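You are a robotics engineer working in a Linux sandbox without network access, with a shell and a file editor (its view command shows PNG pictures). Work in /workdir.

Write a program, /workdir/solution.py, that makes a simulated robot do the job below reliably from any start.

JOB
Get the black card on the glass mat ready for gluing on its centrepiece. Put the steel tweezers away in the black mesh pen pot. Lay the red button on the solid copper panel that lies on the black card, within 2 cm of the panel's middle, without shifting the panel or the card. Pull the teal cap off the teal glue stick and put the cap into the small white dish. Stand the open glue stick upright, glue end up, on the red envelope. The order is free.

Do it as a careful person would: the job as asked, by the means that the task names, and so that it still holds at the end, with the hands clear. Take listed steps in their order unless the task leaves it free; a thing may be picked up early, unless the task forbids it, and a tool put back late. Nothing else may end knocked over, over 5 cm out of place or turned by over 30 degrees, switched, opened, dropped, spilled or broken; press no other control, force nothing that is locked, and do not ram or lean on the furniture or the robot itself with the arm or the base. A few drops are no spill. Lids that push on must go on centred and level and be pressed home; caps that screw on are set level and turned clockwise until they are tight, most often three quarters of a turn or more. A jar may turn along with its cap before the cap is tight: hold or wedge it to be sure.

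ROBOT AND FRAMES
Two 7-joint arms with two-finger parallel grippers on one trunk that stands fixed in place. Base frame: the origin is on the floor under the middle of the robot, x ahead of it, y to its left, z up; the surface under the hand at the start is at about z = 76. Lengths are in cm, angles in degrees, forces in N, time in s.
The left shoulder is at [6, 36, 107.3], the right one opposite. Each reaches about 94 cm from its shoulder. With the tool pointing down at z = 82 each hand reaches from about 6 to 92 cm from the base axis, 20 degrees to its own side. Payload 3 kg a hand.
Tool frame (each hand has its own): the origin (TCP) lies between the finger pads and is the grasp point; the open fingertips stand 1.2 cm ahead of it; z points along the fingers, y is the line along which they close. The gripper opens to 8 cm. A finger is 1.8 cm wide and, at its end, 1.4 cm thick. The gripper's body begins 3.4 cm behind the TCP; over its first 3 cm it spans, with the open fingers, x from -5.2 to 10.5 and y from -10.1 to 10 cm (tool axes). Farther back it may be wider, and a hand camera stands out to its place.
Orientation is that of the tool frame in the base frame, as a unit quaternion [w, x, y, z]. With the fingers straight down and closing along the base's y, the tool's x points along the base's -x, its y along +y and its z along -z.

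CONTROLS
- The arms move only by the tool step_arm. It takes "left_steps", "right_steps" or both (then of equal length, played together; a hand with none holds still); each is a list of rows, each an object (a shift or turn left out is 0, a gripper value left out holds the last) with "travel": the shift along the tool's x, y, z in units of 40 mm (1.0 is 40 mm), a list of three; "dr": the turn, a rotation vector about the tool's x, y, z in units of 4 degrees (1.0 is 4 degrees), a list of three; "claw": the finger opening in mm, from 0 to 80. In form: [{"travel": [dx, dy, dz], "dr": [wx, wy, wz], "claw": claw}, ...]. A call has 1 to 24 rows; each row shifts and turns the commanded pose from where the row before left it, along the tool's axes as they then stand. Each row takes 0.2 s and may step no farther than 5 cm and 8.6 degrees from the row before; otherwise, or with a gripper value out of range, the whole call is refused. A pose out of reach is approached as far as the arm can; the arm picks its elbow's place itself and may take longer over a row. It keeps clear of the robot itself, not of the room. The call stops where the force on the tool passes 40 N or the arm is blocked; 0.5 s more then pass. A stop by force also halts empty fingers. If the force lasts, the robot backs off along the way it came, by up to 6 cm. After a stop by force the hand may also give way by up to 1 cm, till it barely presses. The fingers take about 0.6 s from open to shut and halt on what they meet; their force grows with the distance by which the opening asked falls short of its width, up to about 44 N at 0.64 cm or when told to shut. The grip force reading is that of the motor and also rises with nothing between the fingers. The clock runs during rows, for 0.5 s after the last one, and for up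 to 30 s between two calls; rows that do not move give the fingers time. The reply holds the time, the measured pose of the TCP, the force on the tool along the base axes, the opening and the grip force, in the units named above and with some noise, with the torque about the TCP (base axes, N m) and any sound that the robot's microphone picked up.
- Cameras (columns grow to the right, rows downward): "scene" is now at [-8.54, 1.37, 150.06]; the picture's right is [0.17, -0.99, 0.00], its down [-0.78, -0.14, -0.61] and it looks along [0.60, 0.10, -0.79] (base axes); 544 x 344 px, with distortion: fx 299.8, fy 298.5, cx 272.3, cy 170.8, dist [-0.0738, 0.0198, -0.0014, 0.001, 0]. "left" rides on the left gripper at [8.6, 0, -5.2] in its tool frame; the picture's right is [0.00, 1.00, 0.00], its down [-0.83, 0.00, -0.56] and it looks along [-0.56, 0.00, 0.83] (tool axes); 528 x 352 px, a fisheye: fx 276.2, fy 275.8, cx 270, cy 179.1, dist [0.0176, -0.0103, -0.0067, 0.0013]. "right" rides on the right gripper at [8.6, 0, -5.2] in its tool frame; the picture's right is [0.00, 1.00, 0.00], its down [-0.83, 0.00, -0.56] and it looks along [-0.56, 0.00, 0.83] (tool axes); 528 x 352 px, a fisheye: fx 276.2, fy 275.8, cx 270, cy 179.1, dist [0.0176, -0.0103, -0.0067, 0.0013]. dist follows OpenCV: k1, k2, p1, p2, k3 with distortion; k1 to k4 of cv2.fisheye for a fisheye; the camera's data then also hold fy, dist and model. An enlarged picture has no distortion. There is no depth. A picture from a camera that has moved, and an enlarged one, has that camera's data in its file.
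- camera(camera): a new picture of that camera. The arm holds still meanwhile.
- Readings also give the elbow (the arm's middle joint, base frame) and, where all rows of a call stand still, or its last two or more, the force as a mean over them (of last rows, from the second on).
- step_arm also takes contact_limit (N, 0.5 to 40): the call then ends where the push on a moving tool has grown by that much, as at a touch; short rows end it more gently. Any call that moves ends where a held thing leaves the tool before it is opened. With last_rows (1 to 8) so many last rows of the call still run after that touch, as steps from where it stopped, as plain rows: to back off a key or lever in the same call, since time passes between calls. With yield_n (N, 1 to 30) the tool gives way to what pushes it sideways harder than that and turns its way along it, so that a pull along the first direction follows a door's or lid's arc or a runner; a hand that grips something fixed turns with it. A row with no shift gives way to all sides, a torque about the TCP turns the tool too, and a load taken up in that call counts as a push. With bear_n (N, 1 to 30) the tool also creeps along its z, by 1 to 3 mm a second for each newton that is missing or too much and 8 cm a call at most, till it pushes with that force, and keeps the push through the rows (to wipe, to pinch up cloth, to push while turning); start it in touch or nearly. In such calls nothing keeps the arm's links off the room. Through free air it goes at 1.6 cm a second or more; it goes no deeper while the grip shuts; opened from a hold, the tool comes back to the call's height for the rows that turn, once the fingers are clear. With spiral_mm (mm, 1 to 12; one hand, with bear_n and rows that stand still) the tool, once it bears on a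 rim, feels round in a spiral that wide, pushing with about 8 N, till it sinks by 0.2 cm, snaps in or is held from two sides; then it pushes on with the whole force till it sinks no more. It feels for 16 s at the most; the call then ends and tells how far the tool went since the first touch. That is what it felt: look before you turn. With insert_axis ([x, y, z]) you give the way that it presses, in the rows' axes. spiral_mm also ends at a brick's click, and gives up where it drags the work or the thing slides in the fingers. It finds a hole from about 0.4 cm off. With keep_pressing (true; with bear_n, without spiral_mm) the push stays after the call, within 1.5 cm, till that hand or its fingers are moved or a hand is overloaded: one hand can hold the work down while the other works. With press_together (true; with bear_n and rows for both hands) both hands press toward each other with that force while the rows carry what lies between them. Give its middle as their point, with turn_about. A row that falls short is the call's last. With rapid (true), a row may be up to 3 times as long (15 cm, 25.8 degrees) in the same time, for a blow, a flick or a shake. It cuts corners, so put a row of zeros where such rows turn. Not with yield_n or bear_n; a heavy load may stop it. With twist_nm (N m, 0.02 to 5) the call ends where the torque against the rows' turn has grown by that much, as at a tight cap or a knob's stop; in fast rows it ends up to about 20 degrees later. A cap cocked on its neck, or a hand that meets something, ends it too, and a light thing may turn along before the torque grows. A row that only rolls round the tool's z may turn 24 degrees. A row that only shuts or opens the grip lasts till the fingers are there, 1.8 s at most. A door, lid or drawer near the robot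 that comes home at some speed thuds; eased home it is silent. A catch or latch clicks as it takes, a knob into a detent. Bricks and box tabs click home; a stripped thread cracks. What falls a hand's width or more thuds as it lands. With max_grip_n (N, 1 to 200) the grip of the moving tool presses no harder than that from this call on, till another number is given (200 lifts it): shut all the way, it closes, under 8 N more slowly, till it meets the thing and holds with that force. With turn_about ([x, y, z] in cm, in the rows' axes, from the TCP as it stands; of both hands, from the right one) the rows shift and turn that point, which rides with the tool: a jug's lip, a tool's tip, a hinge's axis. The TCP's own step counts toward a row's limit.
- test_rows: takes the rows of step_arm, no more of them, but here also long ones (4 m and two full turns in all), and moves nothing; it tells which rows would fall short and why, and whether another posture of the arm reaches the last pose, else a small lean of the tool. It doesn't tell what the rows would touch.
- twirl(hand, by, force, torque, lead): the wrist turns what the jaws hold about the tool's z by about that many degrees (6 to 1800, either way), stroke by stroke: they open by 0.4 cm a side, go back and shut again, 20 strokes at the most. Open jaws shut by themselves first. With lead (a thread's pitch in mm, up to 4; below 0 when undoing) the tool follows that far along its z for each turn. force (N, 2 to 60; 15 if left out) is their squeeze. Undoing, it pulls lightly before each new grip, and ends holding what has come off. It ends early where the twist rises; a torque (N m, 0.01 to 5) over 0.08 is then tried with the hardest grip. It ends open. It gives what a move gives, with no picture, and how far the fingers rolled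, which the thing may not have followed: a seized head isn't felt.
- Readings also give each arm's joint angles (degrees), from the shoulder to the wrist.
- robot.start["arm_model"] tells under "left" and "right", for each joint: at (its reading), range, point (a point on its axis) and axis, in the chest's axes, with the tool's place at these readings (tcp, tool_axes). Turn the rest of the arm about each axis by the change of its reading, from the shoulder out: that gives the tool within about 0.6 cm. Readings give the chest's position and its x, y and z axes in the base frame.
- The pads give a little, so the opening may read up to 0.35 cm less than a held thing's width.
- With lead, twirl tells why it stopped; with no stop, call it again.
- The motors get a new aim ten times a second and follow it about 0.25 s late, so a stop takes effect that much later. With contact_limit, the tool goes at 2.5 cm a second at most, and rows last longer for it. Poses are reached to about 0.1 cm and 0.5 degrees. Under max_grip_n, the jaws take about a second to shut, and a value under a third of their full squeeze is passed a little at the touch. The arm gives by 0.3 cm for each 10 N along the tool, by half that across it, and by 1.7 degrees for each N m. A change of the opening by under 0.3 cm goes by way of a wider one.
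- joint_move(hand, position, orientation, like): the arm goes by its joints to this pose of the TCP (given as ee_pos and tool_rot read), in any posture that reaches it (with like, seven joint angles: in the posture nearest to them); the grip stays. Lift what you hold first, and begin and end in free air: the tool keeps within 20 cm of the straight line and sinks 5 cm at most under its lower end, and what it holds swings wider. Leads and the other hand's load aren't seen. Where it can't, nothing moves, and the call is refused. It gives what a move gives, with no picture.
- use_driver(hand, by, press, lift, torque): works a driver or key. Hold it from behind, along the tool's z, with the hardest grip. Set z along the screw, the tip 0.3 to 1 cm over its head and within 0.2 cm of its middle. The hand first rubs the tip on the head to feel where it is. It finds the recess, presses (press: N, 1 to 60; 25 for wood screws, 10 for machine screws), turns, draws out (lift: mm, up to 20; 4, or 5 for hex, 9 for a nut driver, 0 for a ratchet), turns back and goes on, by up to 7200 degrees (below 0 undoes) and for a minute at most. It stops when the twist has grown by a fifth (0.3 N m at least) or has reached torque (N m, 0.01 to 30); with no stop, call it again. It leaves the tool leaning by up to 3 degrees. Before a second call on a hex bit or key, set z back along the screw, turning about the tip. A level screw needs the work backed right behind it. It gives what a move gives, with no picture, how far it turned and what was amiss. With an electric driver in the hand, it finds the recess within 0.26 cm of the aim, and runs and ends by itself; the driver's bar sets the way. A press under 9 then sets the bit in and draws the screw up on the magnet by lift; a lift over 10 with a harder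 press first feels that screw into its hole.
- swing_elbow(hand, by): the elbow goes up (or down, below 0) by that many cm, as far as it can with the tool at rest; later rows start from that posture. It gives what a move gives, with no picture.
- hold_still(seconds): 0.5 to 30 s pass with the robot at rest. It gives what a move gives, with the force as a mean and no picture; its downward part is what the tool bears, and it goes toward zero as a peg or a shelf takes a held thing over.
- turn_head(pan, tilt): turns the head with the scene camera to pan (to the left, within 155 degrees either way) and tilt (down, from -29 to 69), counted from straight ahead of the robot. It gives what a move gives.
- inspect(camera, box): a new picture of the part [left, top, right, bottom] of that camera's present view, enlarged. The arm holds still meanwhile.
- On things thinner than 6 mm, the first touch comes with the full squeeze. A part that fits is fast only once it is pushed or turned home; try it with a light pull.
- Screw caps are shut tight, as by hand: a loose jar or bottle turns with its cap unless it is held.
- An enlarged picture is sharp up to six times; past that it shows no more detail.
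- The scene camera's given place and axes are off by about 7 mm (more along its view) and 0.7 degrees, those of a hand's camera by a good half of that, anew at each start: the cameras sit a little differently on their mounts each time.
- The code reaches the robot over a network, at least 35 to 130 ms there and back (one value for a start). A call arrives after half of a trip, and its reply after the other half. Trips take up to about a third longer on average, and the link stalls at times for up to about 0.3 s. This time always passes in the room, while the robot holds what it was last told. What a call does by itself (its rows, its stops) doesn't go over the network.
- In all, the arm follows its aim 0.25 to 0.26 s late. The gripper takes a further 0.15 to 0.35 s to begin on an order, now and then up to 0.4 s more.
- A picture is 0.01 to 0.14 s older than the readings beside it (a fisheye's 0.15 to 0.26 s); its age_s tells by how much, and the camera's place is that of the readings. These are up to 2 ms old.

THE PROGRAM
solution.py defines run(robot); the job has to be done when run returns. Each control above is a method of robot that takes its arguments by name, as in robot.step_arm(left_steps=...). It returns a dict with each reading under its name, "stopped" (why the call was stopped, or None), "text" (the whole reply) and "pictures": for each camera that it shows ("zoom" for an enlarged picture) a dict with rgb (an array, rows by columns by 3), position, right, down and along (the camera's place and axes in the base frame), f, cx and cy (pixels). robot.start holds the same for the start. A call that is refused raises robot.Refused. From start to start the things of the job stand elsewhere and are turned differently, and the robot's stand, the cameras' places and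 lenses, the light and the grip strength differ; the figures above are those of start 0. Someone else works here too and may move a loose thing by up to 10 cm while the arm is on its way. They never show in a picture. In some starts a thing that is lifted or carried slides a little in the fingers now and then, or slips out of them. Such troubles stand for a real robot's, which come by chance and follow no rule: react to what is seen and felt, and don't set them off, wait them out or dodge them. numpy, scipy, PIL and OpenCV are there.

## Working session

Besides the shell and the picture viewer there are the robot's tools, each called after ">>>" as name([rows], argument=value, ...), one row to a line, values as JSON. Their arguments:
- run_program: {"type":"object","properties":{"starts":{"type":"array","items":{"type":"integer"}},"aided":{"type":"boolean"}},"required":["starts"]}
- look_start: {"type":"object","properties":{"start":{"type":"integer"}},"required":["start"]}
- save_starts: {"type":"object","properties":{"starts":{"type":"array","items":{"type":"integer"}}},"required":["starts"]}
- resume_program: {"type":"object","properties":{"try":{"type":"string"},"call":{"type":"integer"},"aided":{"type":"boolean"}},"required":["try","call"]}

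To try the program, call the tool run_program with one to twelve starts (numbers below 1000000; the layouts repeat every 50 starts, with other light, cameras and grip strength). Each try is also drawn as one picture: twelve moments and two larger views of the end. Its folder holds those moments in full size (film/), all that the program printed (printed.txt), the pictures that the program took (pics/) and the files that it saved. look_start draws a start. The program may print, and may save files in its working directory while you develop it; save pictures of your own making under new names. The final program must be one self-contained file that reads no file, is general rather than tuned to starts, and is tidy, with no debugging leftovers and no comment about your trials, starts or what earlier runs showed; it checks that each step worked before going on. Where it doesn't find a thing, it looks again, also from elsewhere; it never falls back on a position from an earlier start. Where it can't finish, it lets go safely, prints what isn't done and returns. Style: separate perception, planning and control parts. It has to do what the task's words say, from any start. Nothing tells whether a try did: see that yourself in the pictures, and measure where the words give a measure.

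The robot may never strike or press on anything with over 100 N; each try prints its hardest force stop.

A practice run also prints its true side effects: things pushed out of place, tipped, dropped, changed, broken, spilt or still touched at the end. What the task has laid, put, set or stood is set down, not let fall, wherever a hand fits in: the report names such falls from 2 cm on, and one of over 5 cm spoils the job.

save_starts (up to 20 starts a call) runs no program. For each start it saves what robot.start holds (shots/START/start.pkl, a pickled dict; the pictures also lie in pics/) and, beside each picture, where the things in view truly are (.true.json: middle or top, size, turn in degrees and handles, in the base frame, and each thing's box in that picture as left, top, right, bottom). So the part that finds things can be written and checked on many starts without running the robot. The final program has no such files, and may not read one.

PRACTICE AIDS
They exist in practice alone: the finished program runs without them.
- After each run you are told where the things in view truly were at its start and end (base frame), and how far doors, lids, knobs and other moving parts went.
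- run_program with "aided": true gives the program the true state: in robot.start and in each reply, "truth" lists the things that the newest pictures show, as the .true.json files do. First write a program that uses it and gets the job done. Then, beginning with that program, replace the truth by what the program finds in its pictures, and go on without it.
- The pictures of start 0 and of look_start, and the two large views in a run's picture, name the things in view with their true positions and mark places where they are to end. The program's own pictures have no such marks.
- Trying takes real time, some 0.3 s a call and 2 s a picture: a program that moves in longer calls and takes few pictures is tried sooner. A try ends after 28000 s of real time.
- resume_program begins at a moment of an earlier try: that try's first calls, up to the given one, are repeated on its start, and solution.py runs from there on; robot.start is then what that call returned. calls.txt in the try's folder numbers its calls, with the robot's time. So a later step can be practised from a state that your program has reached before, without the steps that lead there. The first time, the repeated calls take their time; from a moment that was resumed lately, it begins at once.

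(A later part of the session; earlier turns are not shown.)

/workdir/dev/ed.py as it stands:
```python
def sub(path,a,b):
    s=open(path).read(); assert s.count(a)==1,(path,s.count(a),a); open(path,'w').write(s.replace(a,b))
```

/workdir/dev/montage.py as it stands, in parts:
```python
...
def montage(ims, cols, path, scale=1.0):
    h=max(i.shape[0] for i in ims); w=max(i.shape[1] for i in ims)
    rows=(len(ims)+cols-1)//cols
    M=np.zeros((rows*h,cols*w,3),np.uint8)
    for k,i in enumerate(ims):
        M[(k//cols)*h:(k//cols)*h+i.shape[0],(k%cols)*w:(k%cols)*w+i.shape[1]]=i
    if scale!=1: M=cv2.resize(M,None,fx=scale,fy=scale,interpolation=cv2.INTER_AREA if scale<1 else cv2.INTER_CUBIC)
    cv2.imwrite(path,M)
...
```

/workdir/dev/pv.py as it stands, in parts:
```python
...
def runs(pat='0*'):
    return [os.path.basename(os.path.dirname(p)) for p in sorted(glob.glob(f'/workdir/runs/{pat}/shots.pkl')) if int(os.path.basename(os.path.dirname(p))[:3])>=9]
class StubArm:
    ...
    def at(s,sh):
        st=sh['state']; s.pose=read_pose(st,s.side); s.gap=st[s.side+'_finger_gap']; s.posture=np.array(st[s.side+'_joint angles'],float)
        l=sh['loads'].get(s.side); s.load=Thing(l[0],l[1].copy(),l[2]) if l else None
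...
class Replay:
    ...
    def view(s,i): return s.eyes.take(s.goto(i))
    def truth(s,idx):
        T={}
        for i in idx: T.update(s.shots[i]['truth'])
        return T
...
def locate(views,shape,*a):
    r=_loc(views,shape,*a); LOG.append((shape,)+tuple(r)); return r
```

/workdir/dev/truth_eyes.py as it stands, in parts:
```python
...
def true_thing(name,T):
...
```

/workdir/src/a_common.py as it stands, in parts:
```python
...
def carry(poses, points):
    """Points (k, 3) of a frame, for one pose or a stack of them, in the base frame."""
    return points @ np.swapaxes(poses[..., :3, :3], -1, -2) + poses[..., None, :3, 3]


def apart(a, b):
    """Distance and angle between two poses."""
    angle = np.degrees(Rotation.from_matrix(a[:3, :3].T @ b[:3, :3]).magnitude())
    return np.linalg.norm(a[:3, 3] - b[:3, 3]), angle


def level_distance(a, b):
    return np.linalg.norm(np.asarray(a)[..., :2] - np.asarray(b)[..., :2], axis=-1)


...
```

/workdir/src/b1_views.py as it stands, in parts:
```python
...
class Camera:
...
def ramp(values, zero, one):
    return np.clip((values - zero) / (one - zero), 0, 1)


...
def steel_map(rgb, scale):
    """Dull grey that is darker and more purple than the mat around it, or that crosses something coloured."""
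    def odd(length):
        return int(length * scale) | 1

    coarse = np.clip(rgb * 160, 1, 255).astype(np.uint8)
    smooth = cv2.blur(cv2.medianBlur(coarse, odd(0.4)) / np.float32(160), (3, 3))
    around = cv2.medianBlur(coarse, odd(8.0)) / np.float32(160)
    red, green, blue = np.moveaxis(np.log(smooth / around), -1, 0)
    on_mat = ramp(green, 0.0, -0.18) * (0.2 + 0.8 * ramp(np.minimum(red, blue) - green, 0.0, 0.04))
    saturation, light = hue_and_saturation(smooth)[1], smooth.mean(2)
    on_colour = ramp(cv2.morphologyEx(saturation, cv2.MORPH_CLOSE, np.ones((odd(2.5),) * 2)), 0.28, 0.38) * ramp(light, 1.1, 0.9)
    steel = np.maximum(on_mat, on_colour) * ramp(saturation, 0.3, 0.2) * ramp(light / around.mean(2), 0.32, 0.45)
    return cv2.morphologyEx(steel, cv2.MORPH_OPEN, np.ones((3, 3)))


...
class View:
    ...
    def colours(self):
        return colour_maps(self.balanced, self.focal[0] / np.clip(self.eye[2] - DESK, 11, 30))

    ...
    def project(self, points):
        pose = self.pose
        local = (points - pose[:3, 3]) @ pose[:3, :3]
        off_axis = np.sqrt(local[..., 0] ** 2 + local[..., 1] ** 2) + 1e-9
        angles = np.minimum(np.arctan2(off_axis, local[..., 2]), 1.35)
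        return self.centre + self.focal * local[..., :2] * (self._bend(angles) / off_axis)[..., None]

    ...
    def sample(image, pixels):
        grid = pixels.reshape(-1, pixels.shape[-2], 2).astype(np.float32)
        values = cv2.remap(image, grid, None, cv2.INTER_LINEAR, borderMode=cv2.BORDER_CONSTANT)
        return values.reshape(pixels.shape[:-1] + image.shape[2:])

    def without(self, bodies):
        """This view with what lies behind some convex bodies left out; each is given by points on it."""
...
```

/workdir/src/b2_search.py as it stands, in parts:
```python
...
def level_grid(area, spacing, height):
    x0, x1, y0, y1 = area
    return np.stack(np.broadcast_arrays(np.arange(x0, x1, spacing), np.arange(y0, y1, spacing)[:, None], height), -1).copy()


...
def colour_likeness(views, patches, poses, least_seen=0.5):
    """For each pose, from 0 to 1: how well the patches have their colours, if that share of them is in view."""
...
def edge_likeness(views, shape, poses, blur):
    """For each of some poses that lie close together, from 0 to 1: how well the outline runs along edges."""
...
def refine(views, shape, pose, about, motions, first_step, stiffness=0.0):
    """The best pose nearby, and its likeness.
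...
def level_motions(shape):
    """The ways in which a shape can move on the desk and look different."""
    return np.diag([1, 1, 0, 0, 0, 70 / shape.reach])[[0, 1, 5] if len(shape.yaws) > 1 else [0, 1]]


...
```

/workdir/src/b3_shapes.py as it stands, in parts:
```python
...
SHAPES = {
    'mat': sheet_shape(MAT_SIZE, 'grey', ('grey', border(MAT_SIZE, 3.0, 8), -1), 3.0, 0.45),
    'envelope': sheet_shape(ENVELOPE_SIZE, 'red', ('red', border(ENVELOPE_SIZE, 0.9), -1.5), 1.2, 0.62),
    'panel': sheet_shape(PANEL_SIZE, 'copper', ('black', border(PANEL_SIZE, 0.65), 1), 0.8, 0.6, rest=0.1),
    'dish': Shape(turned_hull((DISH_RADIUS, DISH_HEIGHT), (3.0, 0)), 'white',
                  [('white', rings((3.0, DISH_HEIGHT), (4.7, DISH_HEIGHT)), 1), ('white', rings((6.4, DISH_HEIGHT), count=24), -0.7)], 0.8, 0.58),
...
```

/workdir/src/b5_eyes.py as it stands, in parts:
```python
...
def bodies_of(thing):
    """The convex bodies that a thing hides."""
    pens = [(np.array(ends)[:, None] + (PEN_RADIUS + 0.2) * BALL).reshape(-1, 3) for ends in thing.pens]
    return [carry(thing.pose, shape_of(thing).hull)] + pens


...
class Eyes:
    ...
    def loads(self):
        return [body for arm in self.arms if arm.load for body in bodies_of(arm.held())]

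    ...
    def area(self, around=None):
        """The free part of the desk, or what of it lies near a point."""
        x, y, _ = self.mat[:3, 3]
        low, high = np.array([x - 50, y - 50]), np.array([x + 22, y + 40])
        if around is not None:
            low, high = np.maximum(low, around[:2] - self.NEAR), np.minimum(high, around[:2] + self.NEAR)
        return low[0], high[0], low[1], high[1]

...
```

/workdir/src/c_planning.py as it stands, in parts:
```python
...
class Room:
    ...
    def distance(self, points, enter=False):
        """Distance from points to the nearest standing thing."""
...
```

```bash
cd /workdir && cat dev/py dev/ed.py dev/spy.py dev/drops.py dev/pv.py dev/t8.py dev/t19.py dev/t20.py dev/t17.py dev/t18.py dev/t15.py dev/fake.py dev/fk.sh; ls runs
```

```text
#!/bin/bash
cd /workdir; OMP_NUM_THREADS=1 PYTHONPATH=dev:$PYTHONPATH exec python3 "$@"
def sub(path,a,b):
    s=open(path).read(); assert s.count(a)==1,(path,s.count(a),a); open(path,'w').write(s.replace(a,b))
# ---- dev: log every call
import pickle, time, traceback
np.set_printoptions(precision=2,suppress=True,linewidth=200)
_NAMES={'button':'button','tweezers':'steel craft tweezers','pot':'pen pot','stick':'glue stick','cap':'glue stick cap','dish':'small dish','panel':'copper spacer panel','envelope':'red envelope'}
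class Spy:
    def __init__(s,robot):
        s.r=robot; s.start=robot.start; s.Refused=robot.Refused; s.n=0; s.log=open('calls.log','w'); s.shots=[]; s.job=None; s.state=dict(robot.start); s.seen={}; s.t0=time.process_time()
    def __getattr__(s,name):
        f=getattr(s.r,name)
        def g(**kw):
            s.n+=1
            try: rep=f(**kw)
            except s.Refused as e:
                s.log.write(f'{s.n} {name} REFUSED {e}\n'); print(f'[{s.n}] REFUSED {name} {e}'); raise
            s.state.update(rep)
            who=kw.get('hand') or ('left' if 'left_steps' in kw else 'right' if 'right_steps' in kw else None)
            stack=[fr.name for fr in traceback.extract_stack()[:-1] if fr.name not in ('<module>','run','_step','_run','<lambda>')][-4:]
            line=f'{s.n} t={s.state["time_s"]} {name} {">".join(stack)}'
            if who: line+=f' {who} {rep[who+"_ee_pos"]} gap {rep[who+"_finger_gap"]} F {rep[who+"_contact_force"]} J {[round(j) for j in rep[who+"_joint angles"]]} {rep["stopped"] or ""} {rep.get("heard","")}'
            T={t['name']:t for t in rep.get('truth',[])} if rep.get('pictures') else {}
            if rep.get('heard') and rep['heard']!='pop': print(f'[{s.n}] heard {rep["heard"]}')
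            if rep.get('pictures'):
                loads={a.side:(a.load.name,a.load.pose.copy(),a.load.capped) for a in s.job.arms if a.load} if s.job else {}
                s.shots.append(dict(n=s.n,kw=kw,stack=stack,pictures=rep['pictures'],truth=T,loads=loads,state={k:v for k,v in s.state.items() if k not in('pictures','truth','text','arm_model')}))
                for side,(nm,pose,_) in loads.items():
                    t=T.get(_NAMES[nm])
                    if t:
                        tool=read_pose(s.state,side); mid=pose[:3,3]+pose[:3,2]*{'stick':4.35,'button':0.2}.get(nm,0)
                        err=(inverse(tool)@np.r_[t['centre'],1])[:3]-mid
                        line+=f' | {nm} in {side}: off {err} tilt {t["tilt"]}'
                        if np.abs(err).max()>0.4: print(f'[{s.n}] ~~ {nm} in {side} off {err} tilt {t["tilt"]}')
                for nm,t in T.items():
                    if nm in s.seen and np.linalg.norm(np.array(t['centre'])-s.seen[nm])>0.25 and nm not in [_NAMES[k] for k in ('button','tweezers','stick','cap')]+['tweezer leg'] and 'gel pen' not in nm and 'copper o' not in nm and 'chip' not in nm: print(f'[{s.n}] ~~ {nm} moved {s.seen[nm]} -> {t["centre"]}')
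                    s.seen[nm]=np.array(t['centre'])
            s.log.write(line+'\n'); s.log.flush()
            return rep
        return g
def _watch(spy):
    # compares what the eyes report with the truth
    def truth_of(): 
        T={}
        for sh in spy.shots: T.update(sh['truth'])
        return T
    def report(kind,found):
        T=truth_of(); out=[]
        for n,th in found.items():
            t=T.get(_NAMES[n])
            if t is None: continue
            mid=th.at+th.pose[:3,2]*(4.35 if n=='stick' else 0); e=level_distance(mid,t['centre'])
            if e>0.5 and (n!='tweezers' or th.upright): out.append(f'{n} seen {mid} true {t["centre"]}')
            if n=='tweezers' and th.upright and th.pose[:3,0]@heading(t['yaw']+180.)<0.995: out.append(f'tweezers turn off {th.pose[:3,0]} yaw {t["yaw"]}')
        if out: print(f'[{spy.n}] ~~ {kind}:','; '.join(out))
        return found
    s0,c0,l0=Eyes.survey,Eyes.close_look,locate
    Eyes.survey=lambda s,*a: report('survey',s0(s,*a)); Eyes.close_look=lambda s,*a: report('look',c0(s,*a))
    def loc(views,shape,*a):
        r=l0(views,shape,*a); spy.log.write(f'     locate {shape.colour} {round(shape.reach,1)} {len(shape.yaws)} {None if r[0] is None else r[0][:3,3]} {r[1]:.2f} / {shape.enough:.2f}\n'); return r
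    globals()['locate']=loc
def run(robot):
    global say
    spy=Spy(robot)
    if 'locate' in globals(): _watch(spy)
    say=lambda text: print(f'[{spy.n}] {text}')
    try:
        spy.job=job=Job(spy); job.work(); job.finish()
    finally:
        for sh in spy.shots:
            for p in sh['pictures'].values(): p['rgb']=cv2.imencode('.png',p['rgb'])[1]
        pickle.dump(dict(shots=spy.shots,arm_model=robot.start.get('arm_model')),open('shots.pkl','wb'))
        print('cpu',round(time.process_time()-spy.t0,1))

# ---- dev: forced slips, one per thing at a chance moment of its way
import os
_rng=np.random.default_rng(int.from_bytes(os.urandom(4),'little'))
_plan={}
def _slip(arm):
    print('!! forced slip of',arm.load.name,'capped' if arm.load.capped else '',arm.held().at.round(1))
    arm.robot.step_arm(**{arm.side+'_steps':[{'claw':10*(arm.gap+1.5)}]})
    rep=arm.robot.step_arm(**{arm.side+'_steps':[{'claw':0.0}]}); arm.readings.update(rep); arm.aim=arm.pose; arm.check_load()
_step0,_swing0=Arm._step,Arm.swing
def _due(arm):
    if arm.load is None or arm.load.name not in DROP or _plan.get(arm.load.name): return False
    if all(a.load and a.load.name==arm.load.name for a in _ARMS): return False
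    return _rng.random()<DROP[arm.load.name]
def _step(s,rows,**o):
    if len(rows)>4 and not o and _due(s):
        _plan[s.load.name]=True; _step0(s,rows[:_rng.integers(len(rows)//3,len(rows))+1]); _slip(s)
    return _step0(s,rows,**o)
def _swing(s,p):
    r=_swing0(s,p)
    if _due(s): _plan[s.load.name]=True; _slip(s)
    return r
_ARMS=[]; _init0=Arm.__init__
def _init(s,*a): _init0(s,*a); _ARMS.append(s)
Arm._step,Arm.swing,Arm.__init__=_step,_swing,_init
DROP={'button':0.6,'tweezers':0.4,'stick':0.4,'cap':0.5}
# offline harness for perception
import sys,glob,time,pickle,os
sys.path.insert(0,'/workdir/dev')
from shots import load; from montage import montage
for f in ['src/a_common.py']+sorted(glob.glob('/workdir/src/b*.py'))+['src/c_planning.py','src/c2_grips.py','src/d_control.py']:
    exec(compile(open(os.path.join('/workdir',f)).read(),f,'exec'),globals())
exec(open('/workdir/dev/truth_eyes.py').read().split('class Eyes')[0])
time.sleep=lambda s:None
def runs(pat='0*'):
    return [os.path.basename(os.path.dirname(p)) for p in sorted(glob.glob(f'/workdir/runs/{pat}/shots.pkl')) if int(os.path.basename(os.path.dirname(p))[:3])>=9]
class StubArm:
    def __init__(s,side,d): s.side=side; s.model=ArmModel(d['arm_model'][side],np.array(d['shots'][0]['state']['chest position']))
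    def at(s,sh):
        st=sh['state']; s.pose=read_pose(st,s.side); s.gap=st[s.side+'_finger_gap']; s.posture=np.array(st[s.side+'_joint angles'],float)
        l=sh['loads'].get(s.side); s.load=Thing(l[0],l[1].copy(),l[2]) if l else None
    def held(s): return replace(s.load,pose=s.pose@s.load.pose)
class Replay:
    def __init__(s,run,cache=True):
        s.run=run; s.d=load(run); s.shots=s.d['shots']; s.arms={k:StubArm(k,s.d) for k in ('left','right')}; s.eyes=Eyes(s,list(s.arms.values())); s.queue=[]
        s.first=[i for i,_ in itertools.takewhile(lambda p: p[1]['stack'][-3]=='survey',enumerate(s.shots))]
        s.last=[i for i,_ in itertools.takewhile(lambda p: p[1]['stack'][-3]=='survey',reversed(list(enumerate(s.shots))))][::-1]
        p=f'runs/{run}/cal.pkl'
        if cache and os.path.exists(p):
            c,s.eyes.mat=pickle.load(open(p,'rb'))
            for k,(m,g) in c.items(): s.eyes.cameras[s.arms[k]].mount=m; s.eyes.cameras[s.arms[k]].gains=g
        else:
            s.eyes.calibrate([s.view(i) for i in s.first]); pickle.dump(({a.side:(c.mount,c.gains) for a,c in s.eyes.cameras.items()},s.eyes.mat),open(p,'wb'))
    def camera(s,camera): sh=s.queue.pop(0); assert sh['side']==camera; return sh
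    def goto(s,*idx):
        s.queue=[s.shots[i] for i in idx]
        for a in s.arms.values(): a.at(s.queue[0])
        return s.arms[s.queue[0]['side']]
    def view(s,i): return s.eyes.take(s.goto(i))
    def truth(s,idx):
        T={}
        for i in idx: T.update(s.shots[i]['truth'])
        return T
def rgb8(v): return np.clip(v.rgb*(0.5+0.5*v.open[...,None]),0,255).astype(np.uint8)[...,::-1].copy()
def draw(im,v,shape,pose,col=(0,255,0)):
    for p in v.project(carry(pose,outline(shape,pose,v)[0])):
        if np.abs(p).max()<2000: cv2.circle(im,(int(p[0]*8),int(p[1]*8)),6,col,-1,cv2.LINE_AA,3)
    return im

LOG=[]; _loc=locate
def locate(views,shape,*a):
    r=_loc(views,shape,*a); LOG.append((shape,)+tuple(r)); return r
from pv import *
# t8.py run callnumber... : shows the shots
d=load(sys.argv[1]); ns=[int(a) for a in sys.argv[2:]]
ims=[]
for sh in d['shots']:
    if sh['n'] in ns:
        ims.append(sh['pic']['rgb'][...,::-1].copy())
        print(sh['n'],{k:(t['centre'],t.get('tilt'),t.get('size')) for k,t in sh['truth'].items() if k in('small dish','glue stick cap')})
montage(ims,3,'view/a.png',1.0)
from pv import *
# t19.py shape run:call:x:y ... : best fit near a place in single shots, with the colour map
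ims=[]; S=SHAPES[sys.argv[1]]
for a in sys.argv[2:]:
    r,n,x,y=a.split(':'); R=Replay(r); i=[k for k,sh in enumerate(R.shots) if sh['n']==int(n)][0]; v=R.view(i); x,y=float(x),float(y)
    pose,l=locate([v],S,(x-5,x+5,y-5,y+5),R.eyes.level)
    if pose is None: print(a,'none'); pose=shift((x,y,76.5))
    print(a,pose[:3,3].round(1),round(l,2),[colour_likeness([v],[p],pose[None])[0].round(2) for p in S.patches],edge_likeness([v],S,pose[None],0).round(2))
    c=v.project(carry(pose,S.middle[None]))[0]; rad=int(S.reach*1.3*v.focal[0]/v.distance(pose[:3,3]))
    for im in (draw(rgb8(v),v,S,pose),np.dstack([(v.colours[S.colour]*255).astype(np.uint8)]*3)):
        ims.append(cv2.resize(cv2.getRectSubPix(im,(2*rad,2*rad),tuple(c)),(260,260)))
montage(ims,6,'view/a.png')
from pv import *
# t20.py truename radius run:from:to ... : crops round a thing
ims=[]; name=sys.argv[1]; rad0=float(sys.argv[2])
for a in sys.argv[3:]:
    r,n0,n1=a.split(':'); R=Replay(r); last=None
    for i,sh in enumerate(R.shots):
        t=sh['truth'].get(name)
        if t and int(n0)<=sh['n']<=int(n1):
            v=R.view(i); c=np.array(t['centre'],float); px=v.project(c[None])[0]
            if v.distance(c)>33 or not(10<px[0]<518 and 10<px[1]<342): continue
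            if t['centre']!=last: print(a,sh['n'],{k:t[k] for k in t if k not in('box','name')}); last=t['centre']
            rad=int(rad0*v.focal[0]/v.distance(c))
            im=cv2.resize(cv2.getRectSubPix(np.clip(v.balanced*170,0,255).astype(np.uint8)[...,::-1].copy(),(2*rad,2*rad),tuple(px)),(170,170),interpolation=cv2.INTER_CUBIC)
            ims.append(cv2.putText(im,f'{r[9:]}:{sh["n"]}',(2,12),0,0.4,(0,255,255)))
montage(ims,9,'view/a.png')
from pv import *
A={0:[],1:[]}; Ms={0:[],1:[]}; S=SHAPES['tweezers']
for r in runs():
    R=Replay(r)
    for i,sh in enumerate(R.shots):
        t=true_thing('tweezers',sh['truth'])
        if t is None or sh['loads'] or t.at[2]>77.5: continue
        v=R.view(i); d=v.distance(t.at)
        if d>24: continue
        g=np.stack(np.broadcast_arrays(np.arange(-8,8,0.02),np.arange(-2,2,0.02)[:,None],0.1),-1)
        px=v.project(carry(t.pose,g.reshape(-1,3)).reshape(g.shape)); im=v.sample(v.balanced,px); A[int(d>17)].append(im/np.median(im,(0,1))); Ms[int(d>17)].append(v.sample(v.colours['steel'],px))
        pose,l=refine([v],S,t.pose,t.pose,level_motions(S),0.4); fl=refine([v],S,t.pose@turn(Z,180),t.pose,level_motions(S),0.4)[1]
        print(r,round(d),(inverse(t.pose)@pose)[:2,3],round(l,2),'flipped',round(fl,2),[colour_likeness([v],[p],pose[None])[0].round(2) for p in S.patches],edge_likeness([v],S,pose[None],0),t.at[2])
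ims=[]
for k in A:
    for im in ((np.mean(A[k],0)-0.4)*330,np.dstack([np.mean(Ms[k],0)]*3)*255):
        im=np.clip(im,0,255).astype(np.uint8)[...,::-1].copy()
        for x in range(-7,8): cv2.line(im,((x+8)*50,0),((x+8)*50,12),(0,0,255)); cv2.putText(im,str(x),((x+8)*50,24),0,0.4,(0,0,255))
        for p in S.hull: cv2.circle(im,(int((p[0]+8)*50),int((p[1]+2)*50)),2,(0,255,0),-1)
        ims.append(im)
montage(ims,2,'view/a.png')
from pv import *
# whole surveys
for r in runs(sys.argv[1]):
    R=Replay(r); things={}
    for idx in (R.first,R.last):
        if not idx or idx is R.last and idx==R.first: continue
        V=[R.view(i) for i in idx]; T=R.truth(idx); t0=time.time(); LOG.clear(); f=R.eyes.survey(V,{},set()); out=[]
        for n in TRUE_NAMES:
            th=true_thing(n,T); Ls='/'.join(f'{l[2]:.2f}' for l in LOG if any(l[0].hull is shape_of(f).hull and l[0].yaws==shape_of(f).yaws for f in forms_of(n)))
            if n=='cap' and true_thing('stick',T).capped: continue
            if n not in f: out.append(f'{n} NONE {Ls}'); continue
            e=level_distance(f[n].at,th.at); x=''
            if n=='tweezers': x=f' a{apart(f[n].pose,th.pose)[1]:.0f}'
            if n=='pot': x=f' pens{np.abs(np.subtract(f[n].pens,th.pens)).max():.1f}'
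            if n=='stick' and (f[n].capped!=th.capped or not f[n].upright): x=' WRONGFORM'
            out.append(f'{n[:4]} {e:.1f}{x} {Ls}'+(f' BAD@{f[n].at}' if e>0.7 else ''))
        print(r[9:],' | '.join(out),f'{time.time()-t0:.0f}s',flush=True)
from pv import *
# close looks with a perturbed prior
rng=np.random.default_rng(0); BAD=[]; from collections import defaultdict; St=defaultdict(list)
def target(R,i):
    sh=R.shots[i]; l=sh['loads'].get(sh['side'])
    if l: return {'button':'panel','tweezers':'pot','stick':'envelope','cap':'dish'}[l[0]]
    tool=read_pose(sh['state'],sh['side']); T=R.truth(range(i+1))
    c=[(np.linalg.norm(np.cross(t.at+(6*Z if n=='stick' else 0)-tool[:3,3],tool[:3,2]))+0.2*np.linalg.norm(t.at-tool[:3,3])+(3 if n=='cap' else 0),n) for n in ('button','tweezers','stick','cap') for t in [true_thing(n,T)] if t is not None and not (n=='cap' and true_thing('stick',T).capped)]
    return min(c)[1]
for r in runs(sys.argv[1]):
    R=Replay(r)
    for i,sh in enumerate(R.shots):
        if sh['stack'][-3]!='look_again': continue
        n=target(R,i); T=R.truth(range(i+1)); held=[l[0] for l in sh['loads'].values()]
        things={k:t for k in TRUE_NAMES for t in [true_thing(k,T)] if t is not None and k not in held}
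        if 'stick' in things and things['stick'].capped: things.pop('cap',None)
        th=things[n]
        if n=='tweezers' and th.at[2]>78: continue
        off=heading(rng.uniform(0,360))*rng.choice([0.3,3,9]); prior=dict(things); prior[n]=replace(th,pose=shift(off)@th.pose,pens=[(a+off,b+off) for a,b in th.pens])
        arm=R.goto(i); LOG.clear(); t0=time.time(); f=R.eyes.close_look(arm,n,prior); dt=time.time()-t0
        _,pose,L=LOG[-1]; e=level_distance(pose[:3,3],th.at) if pose is not None else 99; a=apart(pose,th.pose)[1] if n=='tweezers' and pose is not None else 0
        dz=pose[2,3]-th.at[2] if pose is not None else 0
        pe=np.abs(np.subtract(f['pot'].pens,th.pens)).max() if n=='pot' and n in f else 0
        v=R.view(i); key=n+('_open' if n=='stick' and not th.capped else '')+('_near' if np.linalg.norm(arm.pose[:3,3]-th.at)<(9 if n not in('pot','stick') else 14) else '')
        St[key].append((e,a,L,pe,dt))
        extra=[k for k in f if k!=n]
        if n not in f or e>0.45 or a>4 or pe>1 or extra or abs(dz)>.3:
            print(r,i,key,'found' if n in f else 'MISSED',f'e {e:.2f} a {a:.0f} dz {dz:.1f} L {L:.2f} pens {pe:.1f}',[(k,(f[k].at-things[k].at)) for k in extra])
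            im=draw(rgb8(v),v,shape_of(th),th.pose,(255,0,0)); cv2.putText(im,f'{r} {i} {n}',(40,15),0,0.5,(0,255,255))
            if pose is not None: draw(im,v,shape_of(th),pose)
            BAD.append(im)
for k,s in sorted(St.items()): s=np.array(s); print(f'{k:16}',len(s),'err',np.percentile(s[:,0],[50,90,100]),'ang',s[:,1].max().round(1),'L',np.percentile(s[:,2],[0,10,50]),'pens',s[:,3].max().round(1),'t',s[:,4].mean().round(1))
if BAD: montage(BAD[:12],4,'view/a.png',0.75)
# kinematic stand-in: checks the planner on saved layouts
import pickle,time,sys,json,glob
G={}
for f in ['src/a_common.py','dev/truth_eyes.py','src/c_planning.py','src/c2_grips.py','src/d_control.py','src/e_job.py']:
    exec(compile(open('/workdir/'+f).read(),f,'exec'),G)
globals().update(G)
def truth_of(n):
    T={}
    for f in glob.glob(f'/workdir/shots/{n}/pics/*.true.json'):
        d=json.load(open(f))
        for t in (d if isinstance(d,list) else d['things']): T[t['name']]=t
    return T
class FakeRobot:
    class Refused(Exception): pass
    def __init__(s,n):
        s.start=pickle.load(open(f'/workdir/shots/{n}/start.pkl','rb'))
class FakeArm(Arm):
    calls=0
    seen=[]
    def _set(s,q):
        FakeArm.seen.append(np.r_[q,s.model.poses(q[None])[0,0,3]])
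        p=s.model.poses(q[None])[0]; x,y,z,w=Rotation.from_matrix(p[:3,:3]).as_quat()
        s.readings[s.side+'_joint angles']=q; s.readings[s.side+'_ee_pos']=p[:3,3]; s.readings[s.side+'_tool_rot']=[w,x,y,z]; s.aim=p
    def _run(s,goals,step,**o):
        FakeArm.calls+=1
        poses=[s.aim]+list(goals)
        lo,hi=s.model.low,s.model.high
        s.model.low,s.model.high=lo-4,hi+4
        q,ok=s.model.follow(s.posture[None],path_through(poses,piece_counts(poses))[None])
        s.model.low,s.model.high=lo,hi
        s._set(q[0,-1])
        if not ok[0]: print('   !! could not follow',s.side,q[0,-1],goals[-1][:3,3])
    def feel_down(s,depth): s._run([shift(-0.8*Z)@s.aim],1); return True
    def swing(s,q): FakeArm.calls+=1; s._set(q); return True
    def open(s,gap): s.load=None; s.readings[s.side+'_finger_gap']=gap
    def grip(s,thing,a,b):
        s.readings[s.side+'_finger_gap']=s.width=(a+b)/2; s.load=replace(thing,pose=inverse(s.pose)@thing.pose); return True
    def settle(s): pass
class FakeEyes:
    things=None
    def __init__(s,*a): s.first=True
    def take(s,arm): return None
    def survey(s,views,things,held,guess):
        out=dict(FakeEyes.things) if s.first else dict(things); s.first=False; return out
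    def close_look(s,arm,name,things): return {name:things[name]}
    def look_at_load(s,holder,taker): return holder.load
    def calibrate(s,*a): return True
G['Arm']=FakeArm; G['Eyes']=FakeEyes
def layout(n):
    T=truth_of(n); th={k:true_thing(k,T) for k in TRUE_NAMES if k!='cap'}
    pot=th['pot']; h=heading(T['pen pot']['yaw']); m=np.cross(Z,h)
    pot.pens=[(pot.at-2.7*h+k*m+0.6*Z,pot.at+4.7*h+k*m+12.5*Z) for k in (-0.55,0.55)]
    return th
def shuffled(n):
    th=layout(n%30); rng=np.random.default_rng(n)
    if n<30: return th
    rad=dict(button=1.5,tweezers=6,pot=4.5,stick=1.6,dish=5.7,panel=8,envelope=8)
    for name in rng.choice(['button','tweezers','pot','stick','dish','envelope'],3,replace=False):
        for _ in range(50):
            d=heading(rng.uniform(0,360))*rng.uniform(3,10); t=th[name]; p=t.at+d
            if p[0]<th['panel'].at[0]-40+rad[name]+4 or p[0]>92: continue
            if all(level_distance(p,o.at)>rad[name]+rad[k]+1 for k,o in th.items() if k!=name):
                t.pose=shift(d)@t.pose; t.pens=[(a+d,b+d) for a,b in t.pens]; break
    return th
if __name__=='__main__':
    for n in map(int,sys.argv[1:]):
        th=shuffled(n); miss=[k for k,v in th.items() if v is None]
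        if miss: print(n,'missing',miss); continue
        FakeEyes.things=th; FakeArm.calls=0; FakeArm.seen=[]; t0=time.process_time(); out=[]
        G['say']=out.append
        try: j=G["Job"](FakeRobot(n%30)); j.work(); j.finish()
        except Setback as e: out.append("FATAL "+str(e))
        print(n,[f"{o} x{out.count(o)}" for o in dict.fromkeys(out) if not o.startswith(("holding","set the","done","pulled"))],FakeArm.calls,'calls',round(time.process_time()-t0,1),'s',np.min(FakeArm.seen,0).astype(int),np.max(FakeArm.seen,0).astype(int)[:7],flush=True)
export OMP_NUM_THREADS=1; cd /workdir; a=${1:-0}; python3 dev/fake.py $(seq $a $((a+14))) > /tmp/f1.txt 2>&1 & python3 dev/fake.py $(seq $((a+15)) $((a+29))) > /tmp/f2.txt 2>&1; wait; cat /tmp/f1.txt /tmp/f2.txt | grep -v '^[0-9]* \[\] ' | cut -c1-330; cat /tmp/f1.txt /tmp/f2.txt | grep -c '^[0-9]* \[\] '
003_start0
004_start0
005_start0
006_start0
007_start0
008_start0
009_start0
009_start1
009_start2
009_start3
010_start10
010_start12
010_start14
010_start18
010_start21
010_start24
010_start28
010_start4
011_start12
011_start21
012_start0
012_start1
012_start2
012_start3
012_start4
012_start5
013_start6
013_start7
013_start8
014_start11
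014_start13
014_start9
```

```bash
cd /workdir && cat dev/t21.py dev/truth_eyes.py dev/shots.py && cat > /tmp/e.py <<'E'
from ed import sub
sub('src/b1_views.py',"""    on_colour = ramp(cv2.morphologyEx(saturation, cv2.MORPH_CLOSE, np.ones((odd(2.5),) * 2)), 0.28, 0.38) * ramp(light, 1.1, 0.9)
    steel = np.maximum(on_mat, on_colour) * ramp(saturation, 0.3, 0.2) * ramp(light / around.mean(2), 0.32, 0.45)
""","""    tint = np.log(smooth[..., 0] * smooth[..., 2] / smooth[..., 1] ** 2)
    on_colour = ramp(cv2.morphologyEx(saturation, cv2.MORPH_CLOSE, np.ones((odd(2.5),) * 2)), 0.28, 0.38) * ramp(light, 1.15, 0.95)
    steel = np.maximum(on_mat, on_colour * ramp(tint, -0.08, -0.03)) * ramp(saturation, 0.3, 0.2) * ramp(light, 0.33, 0.45)
""")
E
dev/py /tmp/e.py
cat > dev/t22.py <<'E'
from pv import *
# tweezers: true fit and best false fit in surveys (first/last) and in close looks
S=SHAPES['tweezers']
for r in runs(sys.argv[1]):
    R=Replay(r); out=[]
    groups=[]; cur=[]
    for i,sh in enumerate(R.shots):
        if sh['stack'][-3]=='survey': cur.append(i)
        elif cur: groups.append(cur); cur=[]
    if cur: groups.append(cur)
    for idx in groups[:int(sys.argv[2])]:
        V=[R.view(i) for i in idx]; T=R.truth(range(idx[-1]+1)); 
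        th=true_thing('tweezers',T); tall=[t for n in('pot','stick') for t in [true_thing(n,T)] if t]
        V=[v.without(R.eyes.loads()+[b for t in tall for b in bodies_of(t)]) for v in V]
        s=''
        if th is not None and th.at[2]<77.6:
            pose,l=locate(V,S,R.eyes.area(),R.eyes.level)
            s=f'true L {l:.2f} e {level_distance(pose[:3,3],th.at):.1f} a {apart(pose,th.pose)[1]:.0f}'
            V=[v.without([carry(th.pose,S.hull*[1.1,2,1])]) for v in V]
        pose,l=locate(V,S,R.eyes.area(),R.eyes.level)
        out.append(s+(f' false {l:.2f} @{(pose[:2,3]-R.eyes.mat[:2,3]).round(0)}' if pose is not None else ' false none'))
    print(r,' | '.join(out),flush=True)
E
(dev/py dev/t22.py '0[01][09]*' 1 > /tmp/o1.txt 2>&1 & dev/py dev/t22.py '01[1-4]*' 4 > /tmp/o2.txt 2>&1; wait; cat /tmp/o1.txt /tmp/o2.txt)
```

```text
from pv import *
# colour of the tweezers and of look-alikes, by run
body=np.vstack([mirrored(*rod((-1.5,0.15,0.2),(5,0.1,0),10))])
def feats(v,pts):
    px=v.project(pts); ok=v.sample(v.open,px[None])[0]>0.99
    c=v.sample(v.balanced,px[None])[0][ok]
    if len(c)<8: return None
    return [np.median(c.mean(1)),np.median(np.log(c[:,0]/c[:,1])),np.median(np.log(c[:,2]/c[:,1]))]
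def show(n,a):
    a=np.array([x for x in a if x is not None])
    return f'{n} n{len(a)} '+(' '.join('[%.2f %.2f %.2f]'%tuple(np.percentile(a[:,k],[5,50,95])) for k in range(3)) if len(a) else '')
for r in runs('01[1-4]*'):
    R=Replay(r); mat=R.eyes.mat[:3,3]; on=[];off=[];ink=[];m=[]
    for i,sh in enumerate(R.shots):
        t=sh['truth'].get('steel craft tweezers')
        if t and t['centre'][2]<77 and not any(l[0]=='tweezers' for l in sh['loads'].values()):
            th=true_thing('tweezers',sh['truth']); v=R.view(i)
            if v.distance(th.at)<36:
                (on if th.at[2]>76.6 else off).append(feats(v,carry(th.pose,body)))
                if th.at[0]>65:
                    m.append(feats(v,carry(th.pose,body+2.5*Y)))
                    k=v.project(level_grid((mat[0]+7,mat[0]+14,mat[1]-48,mat[1]-36),0.15,77.8).reshape(1,-1,3))
                    s=(v.sample(v.colours['steel'],k)[0]>0.6)&(v.sample(v.open,k)[0]>0.9)
                    ink.append(feats(v,level_grid((mat[0]+7,mat[0]+14,mat[1]-48,mat[1]-36),0.15,77.8).reshape(-1,3)[s]) if s.sum()>8 else None)
    print(r[2:],show('on',on),'|',show('ink',ink),'|',show('mat',m),'|',show('off',off) if off else '',flush=True)
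# ---- dev: truth in place of perception
import pickle, time
np.set_printoptions(precision=2,suppress=True,linewidth=200)
TRUE_NAMES={'button':'button','tweezers':'steel craft tweezers','pot':'pen pot','stick':'glue stick','cap':'glue stick cap','dish':'small dish','panel':'copper spacer panel','envelope':'red envelope'}
def true_thing(name,T):
    t=T.get(TRUE_NAMES[name])
    if t is None: return None
    c=np.array(t['centre'],float); foot=t['foot_top_z'][0]
    if name=='tweezers': return Thing(name,shift(c)@turn(Z,t['yaw']+180))
    if name=='cap': return Thing(name,shift(c))
    if name=='envelope': return Thing(name,shift([c[0],c[1],foot])@turn(Z,t['yaw']))
    th=Thing(name,shift([c[0],c[1],foot]))
    if name=='stick':
        cap=T.get('glue stick cap'); th.capped=cap is None or np.linalg.norm(np.array(cap['centre'])-c)<4.2
    if name=='pot':
        for col in ('red','yellow'):
            a,b=T.get(col+' gel pen'),T.get(col+' gel pen cap')
            if a is None: continue
            a0=np.array(a['centre'])
            d=unit(np.array(b['centre'])-a0) if b else heading(a['yaw'])*np.sin(np.radians(a['tilt']))+Z*np.cos(np.radians(a['tilt']))
            th.pens.append((a0-6.7*d,a0+7.3*d))
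    return th
class Eyes:
    def __init__(s,robot,arms): s.robot=robot; s.arms=arms; s.T={}
    def take(s,arm):
        rep=s.robot.camera(camera=arm.side); new={t['name']:t for t in rep['truth']}; s.T.update(new); return new
    def calibrate(s,views): return True
    def survey(s,views,things,held,guess=False):
        out={n:true_thing(n,s.T) for n in TRUE_NAMES if n not in held}
        out={n:t for n,t in out.items() if t is not None}
        if 'stick' in out and out['stick'].capped or any(a.load and a.load.capped for a in s.arms): out.pop('cap',None)
        return out
    def close_look(s,arm,name,things):
        new=s.take(arm)
        return {n:true_thing(n,s.T) for n in (name,'pot') if TRUE_NAMES[n] in new}
    def look_at_load(s,holder,taker):
        s.take(holder); s.take(taker); return holder.load
import pickle,cv2,numpy as np,glob
def load(run):
    d=pickle.load(open(glob.glob(f'/workdir/runs/{run}/shots.pkl')[0],'rb'))
    for sh in d['shots']:
        for p in sh['pictures'].values(): p['rgb']=cv2.imdecode(p['rgb'],1)
        sh['pic']=next(iter(sh['pictures'].values())); sh['side']=sh['kw'].get('camera')
    return d
009_start0 true L 0.70 e 0.3 a 1 false 0.37 @[12. 27.]
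009_start1 true L 0.59 e 4.1 a 166 false 0.45 @[15. 17.]
009_start2 true L 0.70 e 0.4 a 1 false 0.57 @[15. 25.]
009_start3 true L 0.63 e 4.1 a 167 false 0.50 @[15. 24.]
010_start10 true L 0.53 e 3.6 a 171 false 0.48 @[16. 23.]
010_start12 true L 0.67 e 0.6 a 2 false 0.54 @[15. 24.]
010_start14 true L 0.50 e 5.0 a 163 false 0.41 @[17. 23.]
010_start18 true L 0.70 e 0.2 a 1 false 0.56 @[15. 25.]
010_start21 true L 0.69 e 0.2 a 2 false 0.49 @[14. 21.]
010_start24 true L 0.70 e 0.2 a 1 false 0.50 @[15. 24.]
010_start28 true L 0.72 e 0.2 a 1 false 0.55 @[15. 25.]
010_start4 true L 0.63 e 4.0 a 167 false 0.56 @[15. 24.]
011_start12 true L 0.65 e 0.1 a 2 false 0.55 @[15. 24.] |  false 0.54 @[15. 24.]
011_start21 true L 0.64 e 0.1 a 2 false 0.55 @[15. 24.] |  false 0.55 @[15. 24.]
012_start0 true L 0.69 e 0.2 a 1 false 0.43 @[12. 17.] |  false 0.40 @[15. 18.] |  false 0.53 @[15. 25.]
012_start1 true L 0.70 e 0.2 a 2 false 0.49 @[15. 24.] |  false 0.44 @[15. 24.]
012_start2 true L 0.68 e 0.2 a 1 false 0.60 @[15. 25.] |  false 0.57 @[15. 24.]
012_start3 true L 0.68 e 0.2 a 2 false 0.42 @[14. 21.] |  false 0.44 @[13. 24.]
012_start4 true L 0.68 e 0.3 a 1 false 0.53 @[15. 24.] |  false 0.54 @[15. 24.]
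012_start5 true L 0.71 e 0.3 a 1 false 0.57 @[15. 25.] |  false 0.58 @[15. 25.] |  false 0.62 @[15. 24.]
013_start6 true L 0.67 e 0.3 a 1 false 0.48 @[15. 24.] | true L 0.67 e 0.1 a 1 false 0.40 @[15. 17.] |  false 0.41 @[13. 25.] |  false 0.41 @[12. 26.]
013_start7 true L 0.70 e 0.2 a 2 false 0.43 @[14. 22.] | true L 0.70 e 0.1 a 1 false 0.40 @[14. 18.] | true L 0.70 e 0.2 a 2 false 0.43 @[14. 22.] | true L 0.69 e 0.1 a 2 false 0.44 @[15. 24.]
013_start8 true L 0.66 e 0.3 a 1 false 0.45 @[15. 24.] | true L 0.64 e 0.4 a 2 false 0.42 @[15. 24.] | true L 0.66 e 0.7 a 1 false 0.40 @[14. 22.] |  false 0.44 @[15. 24.]
014_start11 true L 0.69 e 0.1 a 1 false 0.53 @[14. 24.]
014_start13 true L 0.66 e 0.2 a 2 false 0.47 @[17. 23.]
014_start9 true L 0.67 e 0.5 a 0 false 0.56 @[15. 24.]
```

```bash
cd /workdir && cat > dev/t23.py <<'E'
from pv import *
# top-down pooled steel map and picture round the tweezers, first survey
ims=[]
for r in sys.argv[1:]:
    R=Replay(r); T=R.truth(R.first); th=true_thing('tweezers',T); V=[R.view(i) for i in R.first]
    V.sort(key=lambda v:v.distance(th.at))
    print(r,th.at,[round(float(v.distance(th.at))) for v in V], 'true pose L',[round(float(x),2) for x in (refine(V,SHAPES['tweezers'],th.pose,th.pose,level_motions(SHAPES['tweezers']),0.2)[1],)],[colour_likeness(V,[p],th.pose[None])[0].round(2) for p in SHAPES['tweezers'].patches])
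    g=level_grid((th.at[0]-9,th.at[0]+9,th.at[1]-9,th.at[1]+9),0.075,76.8)
    for v in V[:2]:
        px=v.project(g); ims.append(np.clip(v.sample(v.balanced,px)*200*(0.5+0.5*v.sample(v.open,px))[...,None],0,255).astype(np.uint8)[...,::-1].copy()); ims.append(np.dstack([(v.sample(v.colours['steel'],px)*255).astype(np.uint8)]*3))
montage(ims,4,'view/a.png')
E
dev/py dev/t23.py 010_start14 010_start4 009_start1 011_start21
```

```text
010_start14 [ 86.6 -12.2  76.8] [42, 47, 54, 57, 65, 72] true pose L [0.44] [np.float64(0.35), np.float64(0.78), np.float64(0.2), np.float64(0.88)]
010_start4 [ 76.6 -12.2  76.8] [35, 39, 49, 52, 56, 66] true pose L [0.61] [np.float64(0.64), np.float64(0.8), np.float64(0.39), np.float64(0.9)]
009_start1 [ 81.6 -17.2  76.8] [40, 44, 55, 58, 68] true pose L [0.56] [np.float64(0.49), np.float64(0.75), np.float64(0.32), np.float64(0.86)]
011_start21 [ 71.6 -12.2  76.8] [30, 33, 39, 47, 52, 52, 63] true pose L [0.65] [np.float64(0.75), np.float64(0.82), np.float64(0.66), np.float64(0.88)]
```

View /workdir/view/a.png

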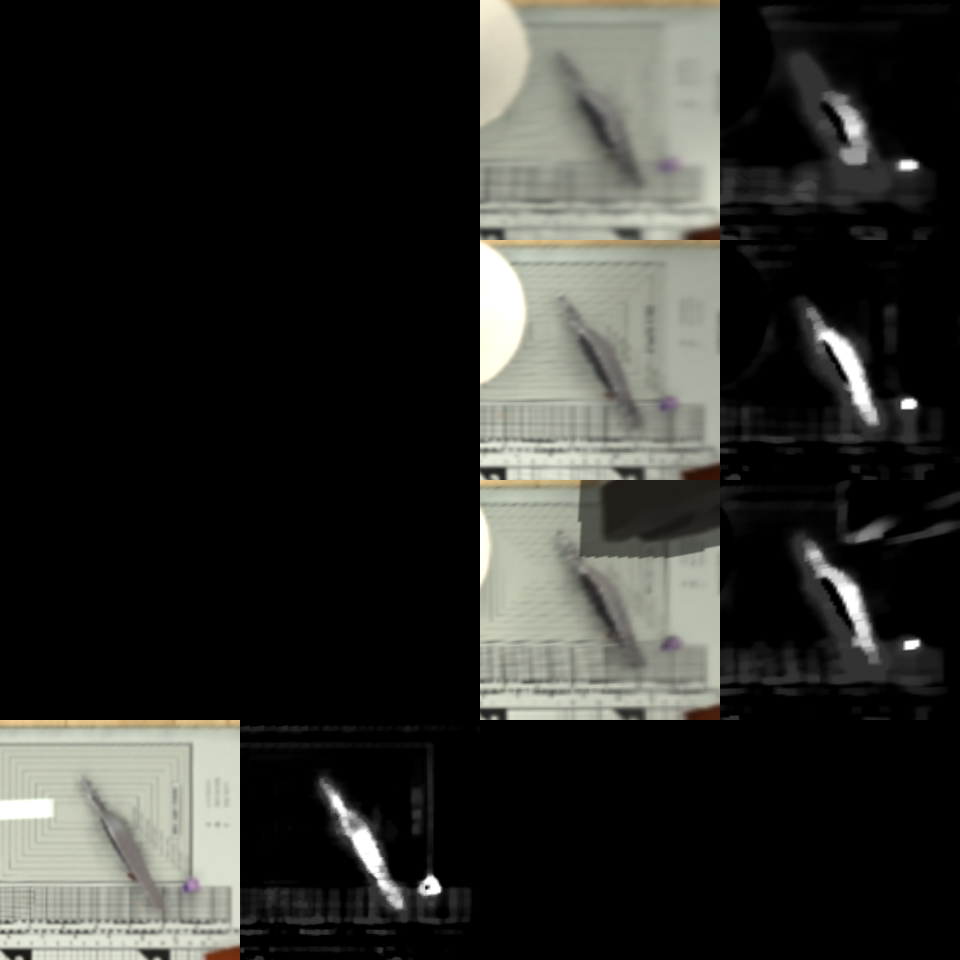

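```bash
cd /workdir && cat > dev/t24.py <<'E'
from pv import *
# top-down picture and steel map round a place (relative to the mat), first survey
ims=[]; dx,dy=float(sys.argv[1]),float(sys.argv[2]); S=SHAPES['tweezers']
for r in sys.argv[3:]:
    R=Replay(r); V=[R.view(i) for i in R.first]; at=R.eyes.mat[:3,3]+[dx,dy,0]
    pose,l=locate(V,S,(at[0]-5,at[0]+5,at[1]-5,at[1]+5),R.eyes.level)
    V=[v for v in V if v.sample(v.open,v.project(at[None])[None])[0,0]>0.5]
    V.sort(key=lambda v:v.distance(at))
    print(r,[round(float(v.distance(at))) for v in V],round(l,2),[float(colour_likeness(V,[p],pose[None])[0].round(2)) for p in S.patches],edge_likeness(V,S,pose[None],0))
    g=level_grid((at[0]-9,at[0]+9,at[1]-9,at[1]+9),0.075,76.8)
    for v in V[:2]:
        px=v.project(g); im=np.clip(v.sample(v.balanced,px)*200*(0.5+0.5*v.sample(v.open,px))[...,None],0,255).astype(np.uint8)[...,::-1].copy()
        for p in carry(pose,S.hull): cv2.circle(im,(int((p[0]-at[0]+9)/0.075),int((p[1]-at[1]+9)/0.075)),1,(0,255,0),-1)
        ims.append(im); ims.append(np.dstack([(v.sample(v.colours['steel'],px)*255).astype(np.uint8)]*3))
montage(ims,4,'view/a.png')
E
dev/py dev/t24.py 15 24 012_start2 012_start5 014_start9
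```

```text
012_start2 [47, 60, 65, 75] 0.6 [0.36, 0.88, 0.73, 1.0] [0.43]
012_start5 [68, 78] 0.57 [0.25, 0.62, 0.33, 0.74] [0.37]
014_start9 [61, 65, 75] 0.56 [0.27, 0.91, 0.51, 1.0] [0.31]
```

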